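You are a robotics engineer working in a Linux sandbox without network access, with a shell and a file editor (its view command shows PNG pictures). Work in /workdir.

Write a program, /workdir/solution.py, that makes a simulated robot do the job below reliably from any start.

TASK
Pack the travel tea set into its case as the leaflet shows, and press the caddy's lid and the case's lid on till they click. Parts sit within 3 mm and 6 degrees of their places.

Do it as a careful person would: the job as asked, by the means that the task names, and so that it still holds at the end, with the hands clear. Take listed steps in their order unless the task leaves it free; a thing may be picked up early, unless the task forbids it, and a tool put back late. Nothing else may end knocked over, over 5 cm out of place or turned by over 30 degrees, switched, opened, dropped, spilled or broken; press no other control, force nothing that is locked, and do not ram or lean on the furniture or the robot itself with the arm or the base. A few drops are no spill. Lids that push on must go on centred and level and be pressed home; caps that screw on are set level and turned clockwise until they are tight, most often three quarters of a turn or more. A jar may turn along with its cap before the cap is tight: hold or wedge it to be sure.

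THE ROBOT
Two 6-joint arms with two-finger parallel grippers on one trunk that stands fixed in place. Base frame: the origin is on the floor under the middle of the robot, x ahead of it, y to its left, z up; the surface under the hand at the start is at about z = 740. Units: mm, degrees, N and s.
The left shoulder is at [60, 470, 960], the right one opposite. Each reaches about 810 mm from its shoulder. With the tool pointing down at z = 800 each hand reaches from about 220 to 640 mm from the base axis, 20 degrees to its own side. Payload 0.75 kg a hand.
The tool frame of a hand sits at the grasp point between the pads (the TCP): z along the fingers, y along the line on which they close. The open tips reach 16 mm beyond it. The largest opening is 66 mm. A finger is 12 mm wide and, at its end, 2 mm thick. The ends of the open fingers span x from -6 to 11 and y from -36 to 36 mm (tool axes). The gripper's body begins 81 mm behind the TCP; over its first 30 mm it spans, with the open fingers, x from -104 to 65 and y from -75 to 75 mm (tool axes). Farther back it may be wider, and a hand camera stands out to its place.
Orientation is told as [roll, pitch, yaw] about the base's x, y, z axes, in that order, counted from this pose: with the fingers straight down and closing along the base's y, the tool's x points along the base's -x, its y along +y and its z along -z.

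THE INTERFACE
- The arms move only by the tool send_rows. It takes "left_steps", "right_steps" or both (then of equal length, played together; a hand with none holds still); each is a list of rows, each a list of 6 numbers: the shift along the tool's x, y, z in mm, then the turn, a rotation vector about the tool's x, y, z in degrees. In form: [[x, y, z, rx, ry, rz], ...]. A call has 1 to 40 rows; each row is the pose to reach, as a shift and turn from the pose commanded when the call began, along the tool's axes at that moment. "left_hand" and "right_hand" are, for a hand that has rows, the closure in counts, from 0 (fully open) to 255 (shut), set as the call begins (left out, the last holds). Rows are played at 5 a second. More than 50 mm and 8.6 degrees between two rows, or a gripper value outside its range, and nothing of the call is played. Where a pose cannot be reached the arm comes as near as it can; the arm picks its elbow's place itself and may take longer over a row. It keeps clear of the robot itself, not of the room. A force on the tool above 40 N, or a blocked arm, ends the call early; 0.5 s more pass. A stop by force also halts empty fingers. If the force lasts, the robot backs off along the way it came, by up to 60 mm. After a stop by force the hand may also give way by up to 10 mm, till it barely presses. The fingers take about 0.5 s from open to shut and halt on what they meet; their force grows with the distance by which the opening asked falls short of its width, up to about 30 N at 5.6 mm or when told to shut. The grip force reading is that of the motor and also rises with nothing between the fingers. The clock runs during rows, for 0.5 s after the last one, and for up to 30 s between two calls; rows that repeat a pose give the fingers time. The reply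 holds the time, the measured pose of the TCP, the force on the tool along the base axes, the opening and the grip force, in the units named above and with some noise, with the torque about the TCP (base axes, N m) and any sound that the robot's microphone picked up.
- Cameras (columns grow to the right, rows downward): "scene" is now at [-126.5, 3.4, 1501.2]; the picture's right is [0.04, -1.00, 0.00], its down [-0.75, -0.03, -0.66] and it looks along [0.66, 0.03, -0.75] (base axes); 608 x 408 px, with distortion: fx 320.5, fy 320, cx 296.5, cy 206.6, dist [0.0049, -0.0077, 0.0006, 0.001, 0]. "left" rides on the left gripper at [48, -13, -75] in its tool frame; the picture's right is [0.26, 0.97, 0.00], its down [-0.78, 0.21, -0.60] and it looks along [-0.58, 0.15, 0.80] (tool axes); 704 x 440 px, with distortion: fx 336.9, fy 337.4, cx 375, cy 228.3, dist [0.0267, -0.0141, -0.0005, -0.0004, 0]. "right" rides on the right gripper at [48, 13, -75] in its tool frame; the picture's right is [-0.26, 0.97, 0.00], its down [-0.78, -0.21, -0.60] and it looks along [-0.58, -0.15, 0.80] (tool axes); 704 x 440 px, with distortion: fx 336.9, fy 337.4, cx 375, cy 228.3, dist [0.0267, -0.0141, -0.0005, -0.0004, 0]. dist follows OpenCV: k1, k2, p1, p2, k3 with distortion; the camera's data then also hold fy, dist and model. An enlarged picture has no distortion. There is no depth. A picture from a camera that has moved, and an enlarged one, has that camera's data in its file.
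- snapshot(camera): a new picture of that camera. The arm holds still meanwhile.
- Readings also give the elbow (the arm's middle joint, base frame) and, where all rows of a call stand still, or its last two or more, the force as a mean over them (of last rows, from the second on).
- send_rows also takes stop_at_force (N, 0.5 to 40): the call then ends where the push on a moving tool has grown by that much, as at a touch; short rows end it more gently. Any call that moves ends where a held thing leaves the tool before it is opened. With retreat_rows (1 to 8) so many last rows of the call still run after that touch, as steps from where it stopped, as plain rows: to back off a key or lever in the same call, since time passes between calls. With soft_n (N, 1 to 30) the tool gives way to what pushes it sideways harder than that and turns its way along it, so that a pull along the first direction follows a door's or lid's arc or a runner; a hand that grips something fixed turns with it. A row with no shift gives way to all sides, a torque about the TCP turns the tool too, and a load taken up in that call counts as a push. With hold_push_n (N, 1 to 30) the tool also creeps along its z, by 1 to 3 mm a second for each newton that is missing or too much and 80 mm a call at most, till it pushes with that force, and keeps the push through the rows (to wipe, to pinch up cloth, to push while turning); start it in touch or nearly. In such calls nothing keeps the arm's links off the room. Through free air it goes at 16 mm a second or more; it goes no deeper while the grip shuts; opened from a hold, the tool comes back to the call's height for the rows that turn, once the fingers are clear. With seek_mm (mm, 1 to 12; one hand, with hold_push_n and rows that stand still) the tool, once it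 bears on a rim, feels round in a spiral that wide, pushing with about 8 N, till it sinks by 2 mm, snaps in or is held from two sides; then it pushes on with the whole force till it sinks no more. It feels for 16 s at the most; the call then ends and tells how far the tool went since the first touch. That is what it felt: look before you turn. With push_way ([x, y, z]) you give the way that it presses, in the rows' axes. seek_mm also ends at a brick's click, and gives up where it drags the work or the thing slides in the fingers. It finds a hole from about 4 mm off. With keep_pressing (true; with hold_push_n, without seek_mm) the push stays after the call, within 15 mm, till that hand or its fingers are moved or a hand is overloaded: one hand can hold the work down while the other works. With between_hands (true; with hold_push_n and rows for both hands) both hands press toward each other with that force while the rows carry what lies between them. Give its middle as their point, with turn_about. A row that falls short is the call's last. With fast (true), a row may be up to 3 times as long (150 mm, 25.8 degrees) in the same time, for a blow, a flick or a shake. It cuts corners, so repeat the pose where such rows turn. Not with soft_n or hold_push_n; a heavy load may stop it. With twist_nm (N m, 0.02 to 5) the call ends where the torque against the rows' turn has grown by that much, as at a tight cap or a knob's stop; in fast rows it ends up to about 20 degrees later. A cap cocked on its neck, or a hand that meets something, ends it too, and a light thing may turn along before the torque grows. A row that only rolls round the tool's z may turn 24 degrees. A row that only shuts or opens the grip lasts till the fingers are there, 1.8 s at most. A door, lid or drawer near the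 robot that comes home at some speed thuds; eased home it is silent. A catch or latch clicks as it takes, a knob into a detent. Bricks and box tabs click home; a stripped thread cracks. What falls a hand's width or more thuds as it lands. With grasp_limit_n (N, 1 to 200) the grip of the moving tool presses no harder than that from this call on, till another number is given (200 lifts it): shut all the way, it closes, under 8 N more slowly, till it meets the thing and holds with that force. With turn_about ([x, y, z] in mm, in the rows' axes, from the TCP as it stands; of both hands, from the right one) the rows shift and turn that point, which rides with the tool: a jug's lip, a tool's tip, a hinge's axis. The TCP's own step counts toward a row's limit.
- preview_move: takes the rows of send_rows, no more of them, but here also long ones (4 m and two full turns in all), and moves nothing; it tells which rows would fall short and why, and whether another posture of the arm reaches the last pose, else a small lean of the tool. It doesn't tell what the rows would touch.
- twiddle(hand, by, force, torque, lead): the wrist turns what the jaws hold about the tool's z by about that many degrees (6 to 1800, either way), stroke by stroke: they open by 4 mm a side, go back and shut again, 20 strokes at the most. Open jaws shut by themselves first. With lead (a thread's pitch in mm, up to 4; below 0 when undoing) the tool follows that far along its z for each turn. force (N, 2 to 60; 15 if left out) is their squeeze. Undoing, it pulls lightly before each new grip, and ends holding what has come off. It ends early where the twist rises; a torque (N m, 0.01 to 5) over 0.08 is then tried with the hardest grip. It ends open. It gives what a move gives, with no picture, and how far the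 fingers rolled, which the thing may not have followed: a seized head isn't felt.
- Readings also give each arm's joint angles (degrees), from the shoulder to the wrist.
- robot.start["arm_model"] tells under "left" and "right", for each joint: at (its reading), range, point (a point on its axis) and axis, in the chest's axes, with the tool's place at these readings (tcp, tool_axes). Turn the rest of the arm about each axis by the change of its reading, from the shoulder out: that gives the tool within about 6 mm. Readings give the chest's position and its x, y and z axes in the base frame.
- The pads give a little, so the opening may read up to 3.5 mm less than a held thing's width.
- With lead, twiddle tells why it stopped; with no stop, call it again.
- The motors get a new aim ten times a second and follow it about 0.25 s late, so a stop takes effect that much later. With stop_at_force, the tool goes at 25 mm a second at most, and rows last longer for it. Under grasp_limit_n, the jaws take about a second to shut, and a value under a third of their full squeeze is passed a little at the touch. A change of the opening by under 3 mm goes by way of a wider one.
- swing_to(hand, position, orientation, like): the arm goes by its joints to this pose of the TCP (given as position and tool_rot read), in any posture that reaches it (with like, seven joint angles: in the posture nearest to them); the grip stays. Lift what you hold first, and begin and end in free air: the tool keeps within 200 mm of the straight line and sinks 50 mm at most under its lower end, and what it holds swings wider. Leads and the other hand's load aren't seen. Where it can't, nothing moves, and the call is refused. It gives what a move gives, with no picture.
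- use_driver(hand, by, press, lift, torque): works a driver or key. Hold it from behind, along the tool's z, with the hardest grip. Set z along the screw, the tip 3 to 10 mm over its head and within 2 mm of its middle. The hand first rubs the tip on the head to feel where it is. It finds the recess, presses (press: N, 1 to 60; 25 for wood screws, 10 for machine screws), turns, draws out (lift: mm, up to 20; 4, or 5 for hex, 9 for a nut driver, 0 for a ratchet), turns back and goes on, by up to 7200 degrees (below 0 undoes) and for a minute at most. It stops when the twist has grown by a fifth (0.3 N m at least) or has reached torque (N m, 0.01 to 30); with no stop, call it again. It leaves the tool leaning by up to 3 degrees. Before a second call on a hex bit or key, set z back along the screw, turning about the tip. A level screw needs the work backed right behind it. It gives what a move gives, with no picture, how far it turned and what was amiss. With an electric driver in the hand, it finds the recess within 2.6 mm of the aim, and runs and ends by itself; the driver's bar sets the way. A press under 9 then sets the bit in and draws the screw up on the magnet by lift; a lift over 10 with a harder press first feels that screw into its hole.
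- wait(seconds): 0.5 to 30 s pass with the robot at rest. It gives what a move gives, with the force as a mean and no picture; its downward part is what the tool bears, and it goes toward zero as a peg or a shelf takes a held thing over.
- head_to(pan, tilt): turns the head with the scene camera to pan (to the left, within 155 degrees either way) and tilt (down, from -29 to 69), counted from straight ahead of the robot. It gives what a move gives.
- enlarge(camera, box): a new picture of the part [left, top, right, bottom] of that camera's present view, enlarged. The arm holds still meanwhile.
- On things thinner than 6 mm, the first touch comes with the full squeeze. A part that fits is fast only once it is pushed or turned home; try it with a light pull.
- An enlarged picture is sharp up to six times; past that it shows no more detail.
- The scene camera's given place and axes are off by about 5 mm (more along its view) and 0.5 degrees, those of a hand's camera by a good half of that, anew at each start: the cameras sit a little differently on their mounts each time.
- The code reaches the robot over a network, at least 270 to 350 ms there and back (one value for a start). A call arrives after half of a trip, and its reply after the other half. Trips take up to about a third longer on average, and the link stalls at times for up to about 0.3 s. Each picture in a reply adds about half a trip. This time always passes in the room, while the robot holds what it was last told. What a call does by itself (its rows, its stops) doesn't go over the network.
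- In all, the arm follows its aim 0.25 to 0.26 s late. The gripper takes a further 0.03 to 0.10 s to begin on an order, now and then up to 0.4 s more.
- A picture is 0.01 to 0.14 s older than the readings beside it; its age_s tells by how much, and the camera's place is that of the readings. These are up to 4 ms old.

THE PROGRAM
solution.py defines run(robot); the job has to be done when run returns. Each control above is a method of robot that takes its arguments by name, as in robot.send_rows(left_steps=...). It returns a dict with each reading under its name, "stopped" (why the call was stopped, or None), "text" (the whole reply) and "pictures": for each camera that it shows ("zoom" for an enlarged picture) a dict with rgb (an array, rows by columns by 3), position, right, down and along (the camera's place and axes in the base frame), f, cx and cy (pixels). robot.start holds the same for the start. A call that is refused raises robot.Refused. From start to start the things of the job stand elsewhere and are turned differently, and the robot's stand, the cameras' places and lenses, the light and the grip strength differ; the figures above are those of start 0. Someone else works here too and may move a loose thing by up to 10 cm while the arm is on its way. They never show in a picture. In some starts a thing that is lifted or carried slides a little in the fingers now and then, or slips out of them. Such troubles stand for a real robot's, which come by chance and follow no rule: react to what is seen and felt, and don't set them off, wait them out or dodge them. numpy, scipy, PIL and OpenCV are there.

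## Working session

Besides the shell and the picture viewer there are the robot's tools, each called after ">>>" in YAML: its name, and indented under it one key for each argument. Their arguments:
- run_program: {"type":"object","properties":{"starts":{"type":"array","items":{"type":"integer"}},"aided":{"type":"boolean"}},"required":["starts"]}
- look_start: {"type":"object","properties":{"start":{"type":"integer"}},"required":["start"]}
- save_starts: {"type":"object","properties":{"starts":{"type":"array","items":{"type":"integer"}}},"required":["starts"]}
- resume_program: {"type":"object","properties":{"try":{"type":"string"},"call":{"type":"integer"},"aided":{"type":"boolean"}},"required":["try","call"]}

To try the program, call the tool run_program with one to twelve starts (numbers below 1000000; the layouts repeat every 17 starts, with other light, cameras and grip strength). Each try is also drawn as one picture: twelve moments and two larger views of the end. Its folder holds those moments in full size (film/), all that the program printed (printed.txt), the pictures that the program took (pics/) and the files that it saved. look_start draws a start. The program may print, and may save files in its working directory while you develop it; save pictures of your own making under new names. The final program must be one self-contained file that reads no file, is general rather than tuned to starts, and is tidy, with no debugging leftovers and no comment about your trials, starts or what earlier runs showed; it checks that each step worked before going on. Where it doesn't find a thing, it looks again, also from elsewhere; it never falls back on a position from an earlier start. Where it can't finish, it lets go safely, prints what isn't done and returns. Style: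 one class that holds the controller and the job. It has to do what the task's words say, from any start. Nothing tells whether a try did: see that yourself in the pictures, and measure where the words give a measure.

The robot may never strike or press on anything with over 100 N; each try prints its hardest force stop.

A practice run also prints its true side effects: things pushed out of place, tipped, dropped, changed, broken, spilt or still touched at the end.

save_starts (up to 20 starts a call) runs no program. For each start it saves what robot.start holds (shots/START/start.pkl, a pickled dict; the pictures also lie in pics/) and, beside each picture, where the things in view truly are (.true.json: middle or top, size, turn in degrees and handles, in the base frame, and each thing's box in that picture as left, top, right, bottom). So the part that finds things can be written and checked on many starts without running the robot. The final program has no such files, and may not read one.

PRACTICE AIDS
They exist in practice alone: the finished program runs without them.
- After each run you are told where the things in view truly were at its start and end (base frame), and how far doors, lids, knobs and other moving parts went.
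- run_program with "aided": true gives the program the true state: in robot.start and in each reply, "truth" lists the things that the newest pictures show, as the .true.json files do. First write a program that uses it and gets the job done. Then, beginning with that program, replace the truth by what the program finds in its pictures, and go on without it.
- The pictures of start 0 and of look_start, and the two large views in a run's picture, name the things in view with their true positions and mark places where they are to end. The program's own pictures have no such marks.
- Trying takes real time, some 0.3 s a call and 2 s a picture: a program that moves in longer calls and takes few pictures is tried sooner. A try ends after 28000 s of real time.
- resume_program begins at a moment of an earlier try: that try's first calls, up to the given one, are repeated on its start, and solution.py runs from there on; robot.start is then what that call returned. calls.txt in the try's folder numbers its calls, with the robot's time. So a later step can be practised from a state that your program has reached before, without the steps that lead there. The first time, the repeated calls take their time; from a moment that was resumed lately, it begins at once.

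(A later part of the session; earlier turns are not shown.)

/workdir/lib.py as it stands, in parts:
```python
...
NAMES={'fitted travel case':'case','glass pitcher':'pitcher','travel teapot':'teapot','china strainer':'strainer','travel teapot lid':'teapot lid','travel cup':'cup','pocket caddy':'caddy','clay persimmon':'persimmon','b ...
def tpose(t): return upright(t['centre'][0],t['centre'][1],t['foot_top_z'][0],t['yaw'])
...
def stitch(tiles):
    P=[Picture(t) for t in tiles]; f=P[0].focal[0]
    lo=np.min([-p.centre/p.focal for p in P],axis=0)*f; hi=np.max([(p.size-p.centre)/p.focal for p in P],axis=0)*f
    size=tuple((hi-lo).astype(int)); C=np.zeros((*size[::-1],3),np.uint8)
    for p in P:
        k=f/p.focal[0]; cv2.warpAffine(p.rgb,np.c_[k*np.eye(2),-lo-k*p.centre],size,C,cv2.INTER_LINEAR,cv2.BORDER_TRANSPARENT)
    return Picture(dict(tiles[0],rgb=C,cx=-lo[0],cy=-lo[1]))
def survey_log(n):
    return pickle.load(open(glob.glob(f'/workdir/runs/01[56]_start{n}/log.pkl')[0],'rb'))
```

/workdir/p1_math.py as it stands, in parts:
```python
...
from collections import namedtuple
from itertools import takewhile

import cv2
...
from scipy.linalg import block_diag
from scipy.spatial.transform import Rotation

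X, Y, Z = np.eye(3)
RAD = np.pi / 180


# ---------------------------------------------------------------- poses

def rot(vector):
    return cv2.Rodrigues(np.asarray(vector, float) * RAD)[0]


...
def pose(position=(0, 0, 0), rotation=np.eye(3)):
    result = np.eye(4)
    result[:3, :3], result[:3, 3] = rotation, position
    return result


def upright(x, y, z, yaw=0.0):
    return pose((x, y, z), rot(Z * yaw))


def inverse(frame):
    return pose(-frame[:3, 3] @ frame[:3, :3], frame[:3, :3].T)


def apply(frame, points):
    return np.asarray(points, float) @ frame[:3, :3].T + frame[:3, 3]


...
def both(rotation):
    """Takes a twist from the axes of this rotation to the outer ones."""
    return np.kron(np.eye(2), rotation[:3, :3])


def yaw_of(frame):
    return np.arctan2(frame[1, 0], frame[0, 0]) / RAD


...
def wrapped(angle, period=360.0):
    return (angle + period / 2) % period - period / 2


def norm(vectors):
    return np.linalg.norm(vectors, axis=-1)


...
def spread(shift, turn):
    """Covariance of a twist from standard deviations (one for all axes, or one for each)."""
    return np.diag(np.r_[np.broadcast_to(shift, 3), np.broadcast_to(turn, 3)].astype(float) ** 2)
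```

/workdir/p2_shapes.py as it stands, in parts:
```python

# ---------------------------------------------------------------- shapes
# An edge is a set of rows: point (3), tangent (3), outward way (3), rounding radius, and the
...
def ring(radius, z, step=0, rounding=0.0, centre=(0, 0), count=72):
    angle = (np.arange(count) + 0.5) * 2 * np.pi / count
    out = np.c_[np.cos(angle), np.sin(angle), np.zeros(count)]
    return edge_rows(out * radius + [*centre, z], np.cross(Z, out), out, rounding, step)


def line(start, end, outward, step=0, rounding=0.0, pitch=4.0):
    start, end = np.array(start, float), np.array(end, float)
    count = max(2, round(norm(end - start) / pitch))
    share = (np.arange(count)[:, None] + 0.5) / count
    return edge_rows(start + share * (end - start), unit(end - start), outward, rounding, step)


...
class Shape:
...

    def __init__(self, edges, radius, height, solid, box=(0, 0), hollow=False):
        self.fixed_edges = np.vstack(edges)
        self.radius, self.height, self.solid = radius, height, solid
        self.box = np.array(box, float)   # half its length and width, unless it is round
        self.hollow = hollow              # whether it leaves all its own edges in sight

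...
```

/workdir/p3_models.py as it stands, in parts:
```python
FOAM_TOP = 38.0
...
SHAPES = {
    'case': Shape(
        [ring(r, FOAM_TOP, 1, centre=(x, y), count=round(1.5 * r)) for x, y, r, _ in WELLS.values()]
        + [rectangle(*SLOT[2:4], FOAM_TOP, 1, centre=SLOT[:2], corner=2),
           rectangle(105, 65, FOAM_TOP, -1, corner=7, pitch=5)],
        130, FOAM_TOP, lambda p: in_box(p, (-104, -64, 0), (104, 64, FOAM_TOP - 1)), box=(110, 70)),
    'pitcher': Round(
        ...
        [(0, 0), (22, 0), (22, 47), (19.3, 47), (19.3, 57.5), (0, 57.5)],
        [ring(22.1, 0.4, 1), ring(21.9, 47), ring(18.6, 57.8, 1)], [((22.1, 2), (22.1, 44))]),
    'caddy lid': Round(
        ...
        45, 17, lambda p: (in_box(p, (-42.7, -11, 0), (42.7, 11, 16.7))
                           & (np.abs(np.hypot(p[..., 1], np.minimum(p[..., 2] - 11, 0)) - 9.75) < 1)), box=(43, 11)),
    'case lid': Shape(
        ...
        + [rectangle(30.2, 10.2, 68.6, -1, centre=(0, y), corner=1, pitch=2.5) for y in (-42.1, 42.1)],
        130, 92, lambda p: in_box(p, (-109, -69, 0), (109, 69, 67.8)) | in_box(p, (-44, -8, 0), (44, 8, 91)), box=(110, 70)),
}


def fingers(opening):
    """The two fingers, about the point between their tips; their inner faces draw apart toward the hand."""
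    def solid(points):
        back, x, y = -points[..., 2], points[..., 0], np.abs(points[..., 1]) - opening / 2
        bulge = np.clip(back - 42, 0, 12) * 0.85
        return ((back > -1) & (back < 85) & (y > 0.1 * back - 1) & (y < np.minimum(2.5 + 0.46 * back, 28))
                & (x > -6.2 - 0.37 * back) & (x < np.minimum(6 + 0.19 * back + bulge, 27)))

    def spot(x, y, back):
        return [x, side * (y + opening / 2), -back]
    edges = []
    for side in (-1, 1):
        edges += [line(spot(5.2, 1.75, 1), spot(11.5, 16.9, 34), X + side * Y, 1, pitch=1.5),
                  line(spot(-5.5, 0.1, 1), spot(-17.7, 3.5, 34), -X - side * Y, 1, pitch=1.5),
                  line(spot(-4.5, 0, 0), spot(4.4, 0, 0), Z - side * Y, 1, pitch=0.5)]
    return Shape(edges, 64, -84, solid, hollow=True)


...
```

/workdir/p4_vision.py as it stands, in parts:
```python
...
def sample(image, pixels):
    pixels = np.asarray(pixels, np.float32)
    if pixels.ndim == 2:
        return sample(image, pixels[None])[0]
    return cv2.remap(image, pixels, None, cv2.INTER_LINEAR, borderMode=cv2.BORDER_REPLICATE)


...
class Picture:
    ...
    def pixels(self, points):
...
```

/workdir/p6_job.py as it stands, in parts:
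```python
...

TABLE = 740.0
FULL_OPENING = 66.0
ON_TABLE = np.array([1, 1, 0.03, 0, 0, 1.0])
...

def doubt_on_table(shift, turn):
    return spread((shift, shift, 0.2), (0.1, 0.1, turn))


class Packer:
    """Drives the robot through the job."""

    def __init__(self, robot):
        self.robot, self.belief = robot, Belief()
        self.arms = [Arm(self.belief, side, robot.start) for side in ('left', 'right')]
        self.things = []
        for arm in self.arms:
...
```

View /workdir/v/a.png

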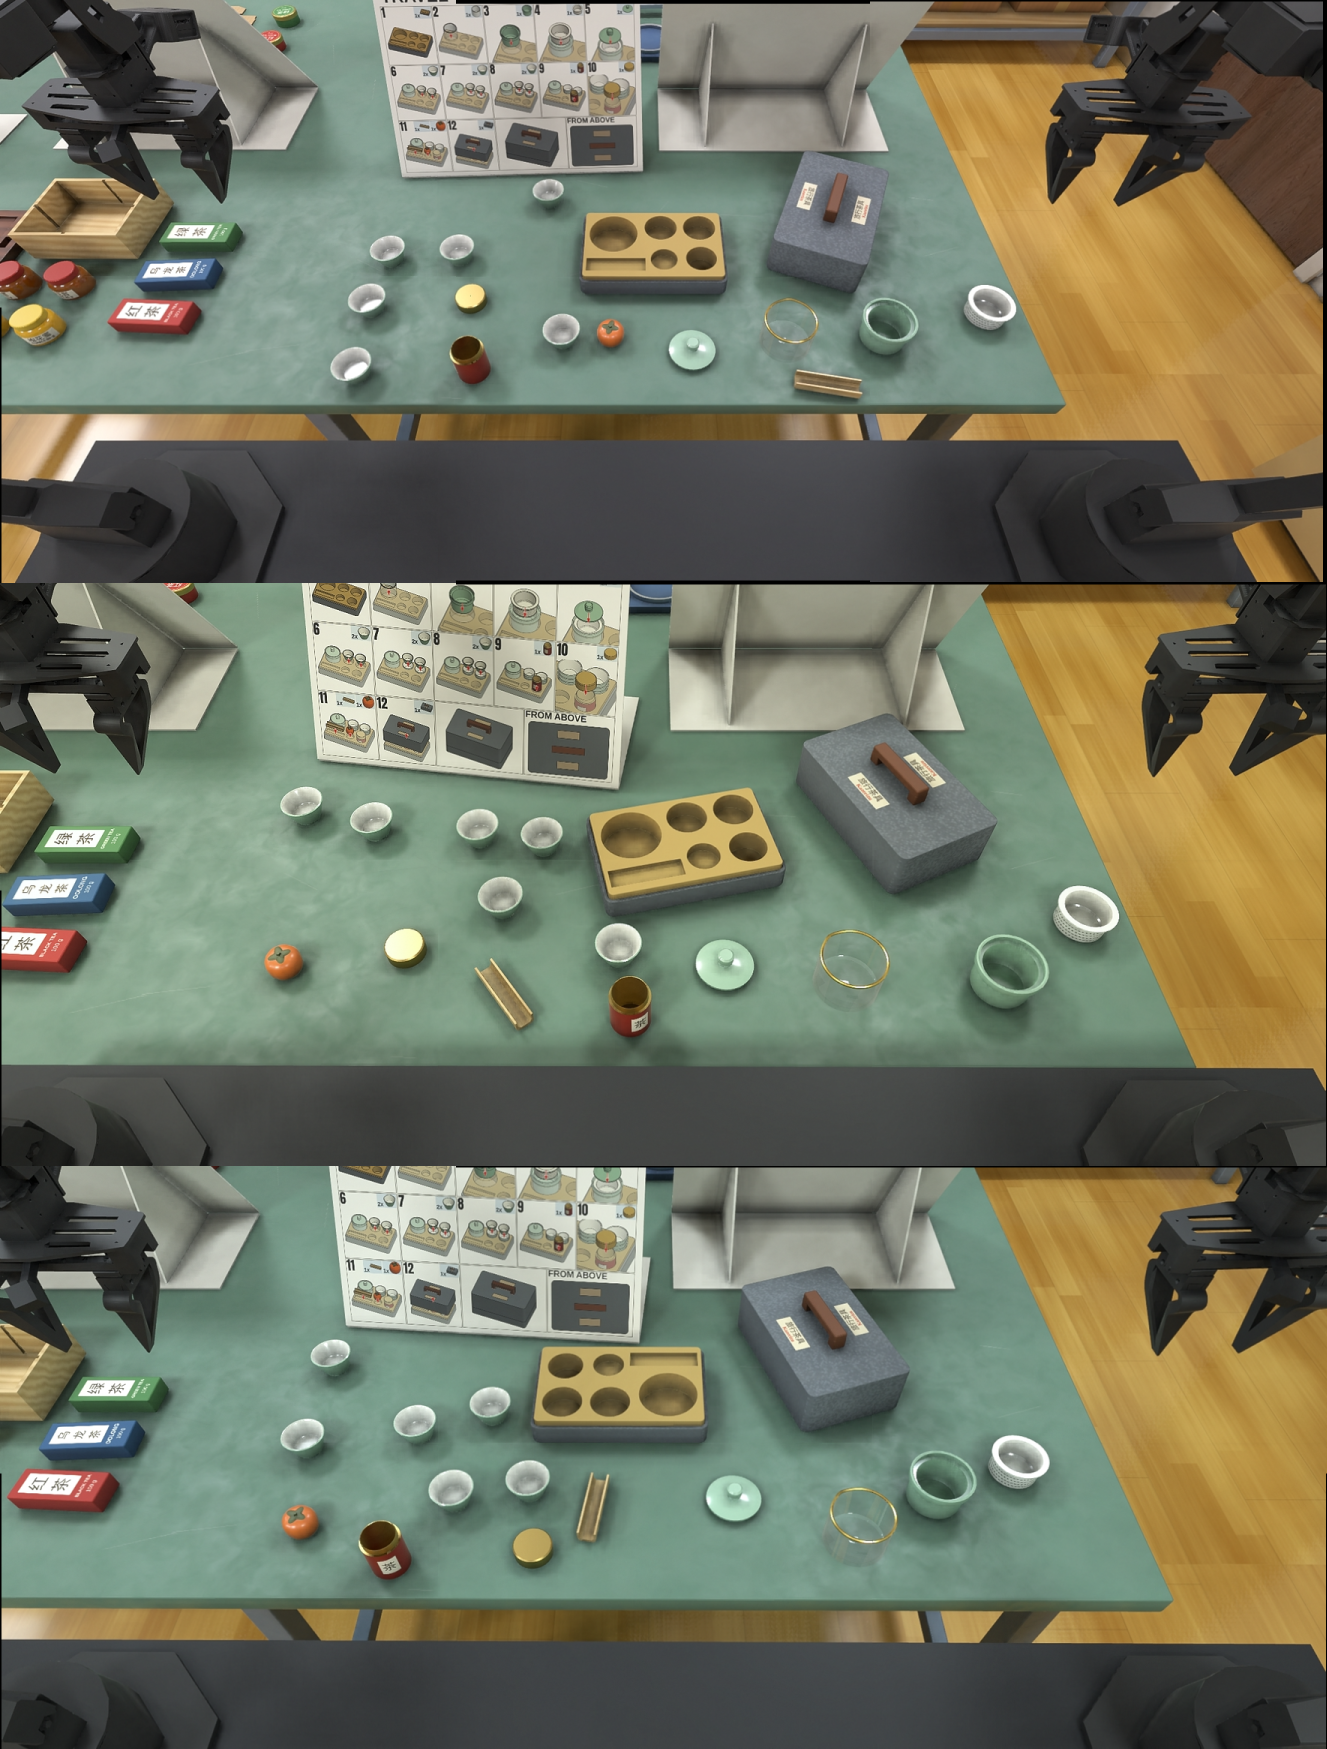

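```bash
cd /workdir && cat > t11.py <<'EOF'
from lib import *
import collections
def spots(r,z): return ring(r,z,count=12)[:,:3]
PATCH={'case':np.array([(x,y,38) for x,y in[(-100,-20),(-20,-15),(42,0),(42,58),(44,-56),(100,0),(-20,55),(-60,-23),(-100,58),(-6,-58),(98,-58)]]),
'pitcher':spots(35,54),'teapot':spots(35,46),'strainer':spots(29,30),'teapot lid':spots(22,10),'cup':spots(16,29),'caddy':spots(10,57),'caddy lid':spots(12,16),'persimmon':spots(14,20),
'scoop':np.array([(x,y,17) for x in(-35,-15,15,35) for y in(-6,0,6)]),'case lid':np.array([(x,y,68) for x in(-90,-65,65,90) for y in(-45,0,45)])}
S=collections.defaultdict(list); out={}
for n in range(17,34):
    d=survey_log(n); P=stitch(d['tiles']); back=inverse(P.camera)
    g=np.stack(np.meshgrid(np.arange(280,680,8),np.arange(-450,600,8),[740]),-1).reshape(-1,3)
    L=np.log(sample(P.smooth,P.pixels(apply(back,g)))+5); tab=np.median(L,0); offs=[]; t0=time.time()
    for t in d['truth']:
        k=NAMES.get(t['name'])
        if not k: continue
        D=both(back)@doubt_on_table(9,2)@both(back).T
        f=P.fit(SHAPES[k],back@tpose(t),D); F=P.camera@f.frame; off=gap(tpose(t),F); offs.append(off[:2])
        c=np.median(np.log(sample(P.smooth,P.pixels(apply(f.frame,PATCH[k])))+5),0)-tab
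        S[k].append(np.r_[f.score,c[0]-c[1],c[2]-c[1],c[1]])
    offs=np.array(offs); print(n,np.exp(tab).round(),offs.mean(0),np.abs(offs-offs.mean(0)).max(0),round(time.time()-t0,1))
for k,v in S.items(): v=np.array(v); print(f'{k:11}',np.median(v,0),v.min(0),v.max(0))
EOF
OMP_NUM_THREADS=1 python3 t11.py
```

```text
17 [128. 152. 139.] [3.19 7.67] [5.11 7.97] 0.6
18 [112. 129. 110.] [ 3.4  -4.56] [0.97 2.15] 0.6
19 [137. 153. 129.] [-0.52 -8.34] [1.54 3.26] 0.6
20 [107. 135. 121.] [ 2.93 -0.83] [2.11 0.91] 0.6
21 [130. 150. 130.] [-14.66  -0.41] [4.03 2.64] 0.6
22 [128. 154. 130.] [-8.97 -0.59] [5.54 9.48] 0.7
23 [112. 141. 135.] [2.48 8.52] [2.55 5.47] 0.6
24 [133. 164. 158.] [-10.95  -5.03] [7.22 5.64] 0.7
25 [119. 151. 134.] [-4.94 -6.14] [3.22 1.86] 0.7
26 [111. 133. 120.] [-7.92 -9.57] [2.17 2.35] 0.6
27 [113. 140. 131.] [-8.75 -7.39] [5.28 4.36] 0.6
28 [100. 126. 112.] [ 5.59 -8.63] [6.92 6.64] 0.6
29 [121. 152. 134.] [ 0.18 -5.98] [2.54 1.67] 0.6
30 [112. 135. 116.] [18.28  4.48] [4.99 6.27] 0.6
31 [115. 134. 113.] [-11.05   2.47] [0.82 2.04] 0.6
32 [113. 137. 125.] [-4.79  0.91] [6.03 3.6 ] 0.5
33 [136. 161. 136.] [4.31 5.65] [4.36 2.23] 0.6
case        [ 0.79  0.34 -0.35  0.18] [ 0.45  0.31 -0.36  0.16] [ 0.82  0.35 -0.32  0.32]
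pitcher     [ 0.65  0.27 -0.31 -0.  ] [ 0.54  0.19 -0.35 -0.21] [ 0.75  0.3  -0.21  0.3 ]
teapot      [0.64 0.03 0.01 0.31] [ 0.44 -0.01 -0.02  0.26] [0.7  0.04 0.03 0.45]
strainer    [0.78 0.19 0.09 0.55] [0.66 0.13 0.04 0.46] [0.82 0.24 0.15 0.72]
teapot lid  [0.7  0.01 0.   0.38] [ 0.55 -0.01 -0.02  0.34] [0.74 0.03 0.01 0.51]
cup         [0.73 0.18 0.07 0.2 ] [ 0.48  0.15  0.05 -0.06] [0.82 0.2  0.1  0.41]
caddy       [ 0.64  0.66 -0.93 -1.39] [ 0.6   0.51 -1.05 -1.66] [ 0.72  0.86 -0.79 -0.96]
persimmon   [ 0.74  0.66 -0.33 -0.17] [ 0.55  0.47 -0.45 -0.24] [ 0.82  0.75 -0.22 -0.05]
scoop       [ 0.76  0.33 -0.24 -0.33] [ 0.62  0.24 -0.28 -0.7 ] [ 0.81  0.36 -0.15 -0.11]
caddy lid   [ 0.65  0.25 -0.3   0.46] [ 0.54  0.14 -0.47 -0.34] [0.74 0.41 0.17 0.69]
case lid    [ 0.6   0.14  0.16 -0.14] [ 0.4   0.11  0.15 -0.2 ] [ 0.71  0.16  0.18 -0.03]
```

```bash
cd /workdir && python3 - <<'EOF'
s=open('p1_math.py').read()
s=s.replace("from itertools import takewhile\n","from itertools import combinations, product, takewhile\n").replace("from scipy.spatial","from scipy.signal import correlate\nfrom scipy.spatial")
s=s.replace("RAD = np.pi / 180\n","RAD = np.pi / 180\nTABLE = 740.0\nWORK_AREA = np.array([[220, -640], [760, 660]], float)   # the corners of what is searched\n")
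s=s.replace('''# ---------------------------------------------------------------- shapes''','')
s+='''

def doubt_on_table(shift, turn):
    return spread((shift, shift, 0.2), (0.1, 0.1, turn))


def level_grid(z, pitch):
    """Points all over the work area at one height; rows run along x and columns along y."""
    x, y = np.meshgrid(*[np.arange(low, high, pitch) for low, high in WORK_AREA.T], indexing='ij')
    return np.dstack([x, y, np.full_like(x, z)])
'''
open('p1_math.py','w').write(s)
s=open('p3_models.py').read()
s=s.replace("[ring(22.1, 0.4, 1), ring(21.9, 47), ring(18.6, 57.8, 1)]","[ring(18.6, 57.8, 1), ring(21.9, 47), ring(22.1, 0.4, 1)]")
s=s.replace('''

def fingers(opening):''','''
# Spots on each thing that show from above, their shade against the table's, and how much it varies.
Colour = namedtuple('Colour', 'spots shade leeway')
COLOURS = {
    'case': Colour([(x, y, FOAM_TOP) for x, y in [(-100, -20), (-100, 58), (-60, -23), (-20, -15), (-20, 55), (-6, -58),
                                                  (42, 0), (42, 58), (44, -56), (98, -58), (100, 0)]],
                   (0.34, -0.35, 0.2), (0.07, 0.07, 0.25)),
    'case lid': Colour(list(product((-90, -65, 65, 90), (-45, 0, 45), [68])), (0.14, 0.16, -0.13), (0.06, 0.05, 0.25)),
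    'pitcher': Colour(circle(35, 54), (0.27, -0.29, 0), (0.12, 0.12, 0.4)),
    'teapot': Colour(circle(35, 46), (0.02, 0.01, 0.33), (0.05, 0.05, 0.2)),
    'strainer': Colour(circle(29, 30), (0.19, 0.09, 0.57), (0.06, 0.06, 0.22)),
    'teapot lid': Colour(circle(22, 10), (0.01, 0, 0.4), (0.05, 0.05, 0.2)),
    'cup': Colour(circle(16, 29), (0.18, 0.07, 0.2), (0.05, 0.05, 0.3)),
    'caddy': Colour(circle(10, 57), (0.66, -0.93, -1.35), (0.25, 0.3, 0.5)),
    'caddy lid': Colour(circle(12, 16), (0.27, -0.2, 0.25), (0.13, 0.3, 0.55)),
    'persimmon': Colour(circle(14, 20), (0.63, -0.33, -0.15), (0.17, 0.14, 0.3)),
    'scoop': Colour(list(product((-35, -15, 15, 35), (-6, 0, 6), [17])), (0.31, -0.22, -0.37), (0.09, 0.09, 0.35)),
}


def fingers(opening):''')
open('p3_models.py','w').write(s)
s=open('p2_shapes.py').read()
s=s.replace('''def line(start''','''def circle(radius, z, count=12):
    return ring(radius, z, count=count)[:, :3]


def line(start''')
open('p2_shapes.py','w').write(s)
s=open('p6_job.py').read()
s=s.replace("TABLE = 740.0\n","").replace('''def doubt_on_table(shift, turn):
    return spread((shift, shift, 0.2), (0.1, 0.1, turn))


''','')
open('p6_job.py','w').write(s)
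EOF
cat >> p4_vision.py <<'EOF'


Sighting = namedtuple('Sighting', 'merit kind pose')


class Overview:
    """A picture of the table, searched in the base frame."""

    def __init__(self, picture, camera_pose):
        self.picture, self.camera_pose, self.back = picture, camera_pose, inverse(camera_pose)
        grid = level_grid(TABLE, 8)[7:-10, 20:-8].reshape(-1, 3)
        self.table = np.median(self.shades(grid[self.holds(grid)]), axis=0)

    def holds(self, points):
        seen = apply(self.back, points)
        return self.picture.holds(self.picture.pixels(seen)) & (seen[..., 2] > 10)

    def shades(self, points):
        """Colours as logarithms: red against green, blue against green, and green."""
        colour = np.log(sample(self.picture.smooth, self.picture.pixels(apply(self.back, points))) + 5)
        return colour @ np.array([[1, 0, 0], [-1, -1, 1], [0, 1, 0]])

    def oddness(self, kind, where):
        """How far the colour at this pose is from that of the kind, in leeways."""
        spots, shade, leeway = COLOURS[kind]
        return norm((np.median(self.shades(apply(where, spots)), axis=0) - self.table - shade) / leeway)

    def bare(self, pitch):
        """Where on the level grid the table shows, with nothing on it."""
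        grid = level_grid(TABLE, pitch)
        return self.holds(grid) & (norm((self.shades(grid) - self.table) / (0.09, 0.09, 0.5)) < 1)

    def candidates(self, kind, level):
        """Poses, best first, at which the picture has edges like the upper ones of the kind."""
        shape = SHAPES[kind]
        edges = shape.fixed_edges[np.abs(shape.fixed_edges[:, 2] - shape.fixed_edges[0, 2]) < 2]
        pitch = 2 if shape.radius < 60 else 4
        grid = level_grid(level + edges[0, 2], pitch)
        along_x, along_y = np.gradient(cv2.GaussianBlur(self.shades(grid), (0, 0), 0.6), axis=(0, 1))
        power = np.sum((along_x + 1j * along_y) ** 2, axis=2) * self.holds(grid)
        field = power / (np.abs(power) + 0.002)
        half = int(shape.radius / pitch) + 2
        yaws = np.arange(0, shape.period, 150 * pitch / shape.radius) if shape.period else [0]
        scores = []
        for yaw in yaws:
            points, outward = [part @ rot(Z * yaw)[:2].T for part in (edges[:, :3], edges[:, 6:9])]
            cells = np.rint((points + outward * edges[:, 9:10]) / pitch).astype(int) + half
            kernel = np.zeros((2 * half + 1, 2 * half + 1), complex)
            np.add.at(kernel, tuple(cells.T), (outward @ [1, 1j]) ** 2 / len(edges))
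            scores.append(correlate(field, kernel, 'same', 'fft').real)
        best = np.max(scores, axis=0)
        peaks = np.argwhere((best == cv2.dilate(best, np.ones((7, 7)))) & (best > 0.1))
        return [upright(*grid[i, j, :2], level, yaws[np.argmax([score[i, j] for score in scores])])
                for i, j in sorted(peaks, key=lambda peak: -best[tuple(peak)])[:150]]

    def sightings(self, kind, count, level=TABLE):
        """Where things of a kind seem to stand."""
        found = []
        doubt = both(self.back) @ spread((4, 4, 1), (0.4, 0.4, 4)) @ both(self.back).T
        for where in [where for where in self.candidates(kind, level) if self.oddness(kind, where) < 3.5][:count + 3]:
            fit = self.picture.fit(SHAPES[kind], self.back @ where, doubt)
            if fit:
                where = self.camera_pose @ fit.frame
                merit = fit.score - 0.06 * self.oddness(kind, where) ** 2
                found.append(Sighting(merit, kind, upright(*where[:2, 3], level, yaw_of(where))))
        return found
EOF
python3 - <<'EOF'
s=open('/workdir/p2_shapes.py').read()
s=s.replace("def __init__(self, edges, radius, height, solid, box=(0, 0), hollow=False):","def __init__(self, edges, radius, height, solid, box=(0, 0), period=0, hollow=False):")
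s=s.replace("        self.hollow = hollow ","        self.period = period              # the turn after which it looks the same, unless it is round\n        self.hollow = hollow ")
open('/workdir/p2_shapes.py','w').write(s)
s=open('/workdir/p3_models.py').read()
s=s.replace("FOAM_TOP - 1)), box=(110, 70))","FOAM_TOP - 1)), box=(110, 70), period=360)").replace("box=(43, 11))","box=(43, 11), period=180)").replace("(44, 8, 91)), box=(110, 70))","(44, 8, 91)),\n        box=(110, 70), period=180)")
open('/workdir/p3_models.py','w').write(s)
EOF
cat > t12.py <<'EOF'
from lib import *
import collections
S=collections.defaultdict(list); F=collections.defaultdict(list)
for n in range(17,34):
    d=survey_log(n); P=stitch(d['tiles']); O=Overview(P,P.camera); t0=time.time()
    for k in SHAPES:
        tr=[t for t in d['truth'] if NAMES.get(t['name'])==k]; ss=O.sightings(k,len(tr)); used=set()
        for t in tr:
            c=[i for i,s in enumerate(ss) if norm(s.pose[:2,3]-t['centre'][:2])<30 and (not SHAPES[k].period or abs(wrapped(yaw_of(s.pose)-t['yaw'],SHAPES[k].period))<6)]
            if not c: print('MISS',n,k,t['centre']); continue
            S[k].append(max(ss[i].merit for i in c)); used|=set(c)
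        for i,s in enumerate(ss):
            if i not in used:
                o=min(d['truth'],key=lambda t:norm(s.pose[:2,3]-t['centre'][:2])); F[k].append((round(s.merit,2),NAMES.get(o['name']),round(norm(s.pose[:2,3]-o['centre'][:2]))))
print(time.time()-t0)
for k,v in S.items(): print(f'{k:11}',np.sort(v)[:3],np.median(v).round(2),[(float(a),b,c) for a,b,c in sorted(F[k])[::-1][:4]])
EOF
OMP_NUM_THREADS=1 python3 t12.py
```

```text
3.7984414100646973
case        [0.66 0.69 0.7 ] 0.81 [(0.33, 'case', 63), (0.33, 'case', 60), (0.32, 'case', 72), (0.32, 'case', 67)]
pitcher     [0.53 0.57 0.59] 0.64 [(0.36, 'case', 76), (0.35, 'case', 51), (0.32, 'case', 68), (0.31, 'case', 72)]
teapot      [0.47 0.52 0.55] 0.65 [(0.17, 'teapot lid', 27), (0.15, 'strainer', 16), (0.15, 'strainer', 7), (0.12, 'strainer', 17)]
strainer    [0.66 0.68 0.69] 0.77 [(0.18, 'caddy lid', 115), (0.17, 'cup', 121), (0.11, 'cup', 178), (0.07, 'cup', 157)]
teapot lid  [0.57 0.59 0.65] 0.7 [(0.06, 'pitcher', 35), (0.06, 'pitcher', 32), (0.05, 'pitcher', 34), (0.03, 'pitcher', 19)]
cup         [0.5  0.5  0.52] 0.73 [(0.53, 'strainer', 39), (0.52, 'strainer', 18), (0.52, 'strainer', 17), (0.48, 'strainer', 24)]
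caddy       [0.55 0.57 0.6 ] 0.63 [(0.26, 'case', 44), (0.15, 'case', 109), (-0.09, 'pitcher', 90), (-0.09, 'case', 67)]
caddy lid   [0.44 0.47 0.51] 0.58 [(0.43, 'case', 24), (0.39, 'case', 14), (0.36, 'case', 20), (0.36, 'case', 12)]
persimmon   [0.56 0.63 0.66] 0.72 [(0.27, 'caddy lid', 5), (0.22, 'case', 66), (0.22, 'case', 50), (0.21, 'caddy lid', 7)]
scoop       [0.59 0.66 0.69] 0.73 [(0.36, 'scoop', 35), (0.34, 'case', 113), (0.33, 'case', 99), (0.25, 'case', 98)]
case lid    [0.51 0.52 0.54] 0.6 [(0.31, 'case lid', 43), (0.3, 'case lid', 75), (0.29, 'case lid', 32), (0.28, 'case lid', 37)]
```

```bash
cd /workdir && ls runs/015_start17/pics | head -20; ls runs/010_start8/pics | wc -l; du -sh runs/010_start8 runs; df -h . | tail -1; head -12 runs/015_start17/calls.txt | cut -c1-150; grep -h "stopped" runs/01[0-4]*/printed.txt | cut -c1-250 | head
```

```text
000_left.json
000_left.png
000_right.json
000_right.png
000_scene.json
000_scene.png
005_scene.json
005_scene.png
006_zoom.json
006_zoom.png
007_zoom.json
007_zoom.png
008_zoom.json
008_zoom.png
009_zoom.json
009_zoom.png
010_zoom.json
010_zoom.png
011_zoom.json
011_zoom.png
164
104M	runs/010_start8
681M	runs
/dev/vda        252G  2.3G   79G   3% /
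1 1.8 s swing_to
2 3.7 s swing_to
3 5.2 s head_to
4 5.5 s snapshot
5 5.9 s enlarge
6 6.4 s enlarge
7 6.9 s enlarge
8 7.3 s enlarge
9 7.8 s enlarge
10 8.2 s enlarge
405 stopped stopped in row 5 (left hand): the held thing left the tool; the commanded pose is now the measured one
114 stopped stopped in row 5 (left hand): the force on the tool passed its limit at 49 N (the readings are from after the stop); the commanded pose is now the measured one
237 stopped stopped in row 8 (right hand): the force on the tool passed its limit at 47 N (the readings are from after the stop); the commanded pose is now the measured one
    if r['stopped']: s.swing(arm,arm.tool.place+Z*80); break
22 stopped stopped in row 5 (left hand): the held thing left the tool; the commanded pose is now the measured one
98 stopped stopped in row 5 (left hand): the force on the tool passed its limit at 40 N (the readings are from after the stop); the commanded pose is now the measured one
[494.7, 149.0, 834.4] [-0.3, -0.2, 0.4] 0.0 [] ['stopped', 'text', 'truth', 'pictures', 'arm_model']
[498.5, 146.1, 832.2] [-0.3, 0.2, 7.9] 0.0 [] ['stopped', 'text', 'truth', 'pictures']
[498.6, 146.0, 831.5] [-2.2, 1.8, 10.3] 0.0 [] ['stopped', 'text', 'truth', 'pictures']
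[498.6, 145.7, 831.0] [-0.8, 2.2, 16.9] 0.0 ['heard: snap'] ['stopped', 'text', 'heard', 'truth', 'pictures']
```

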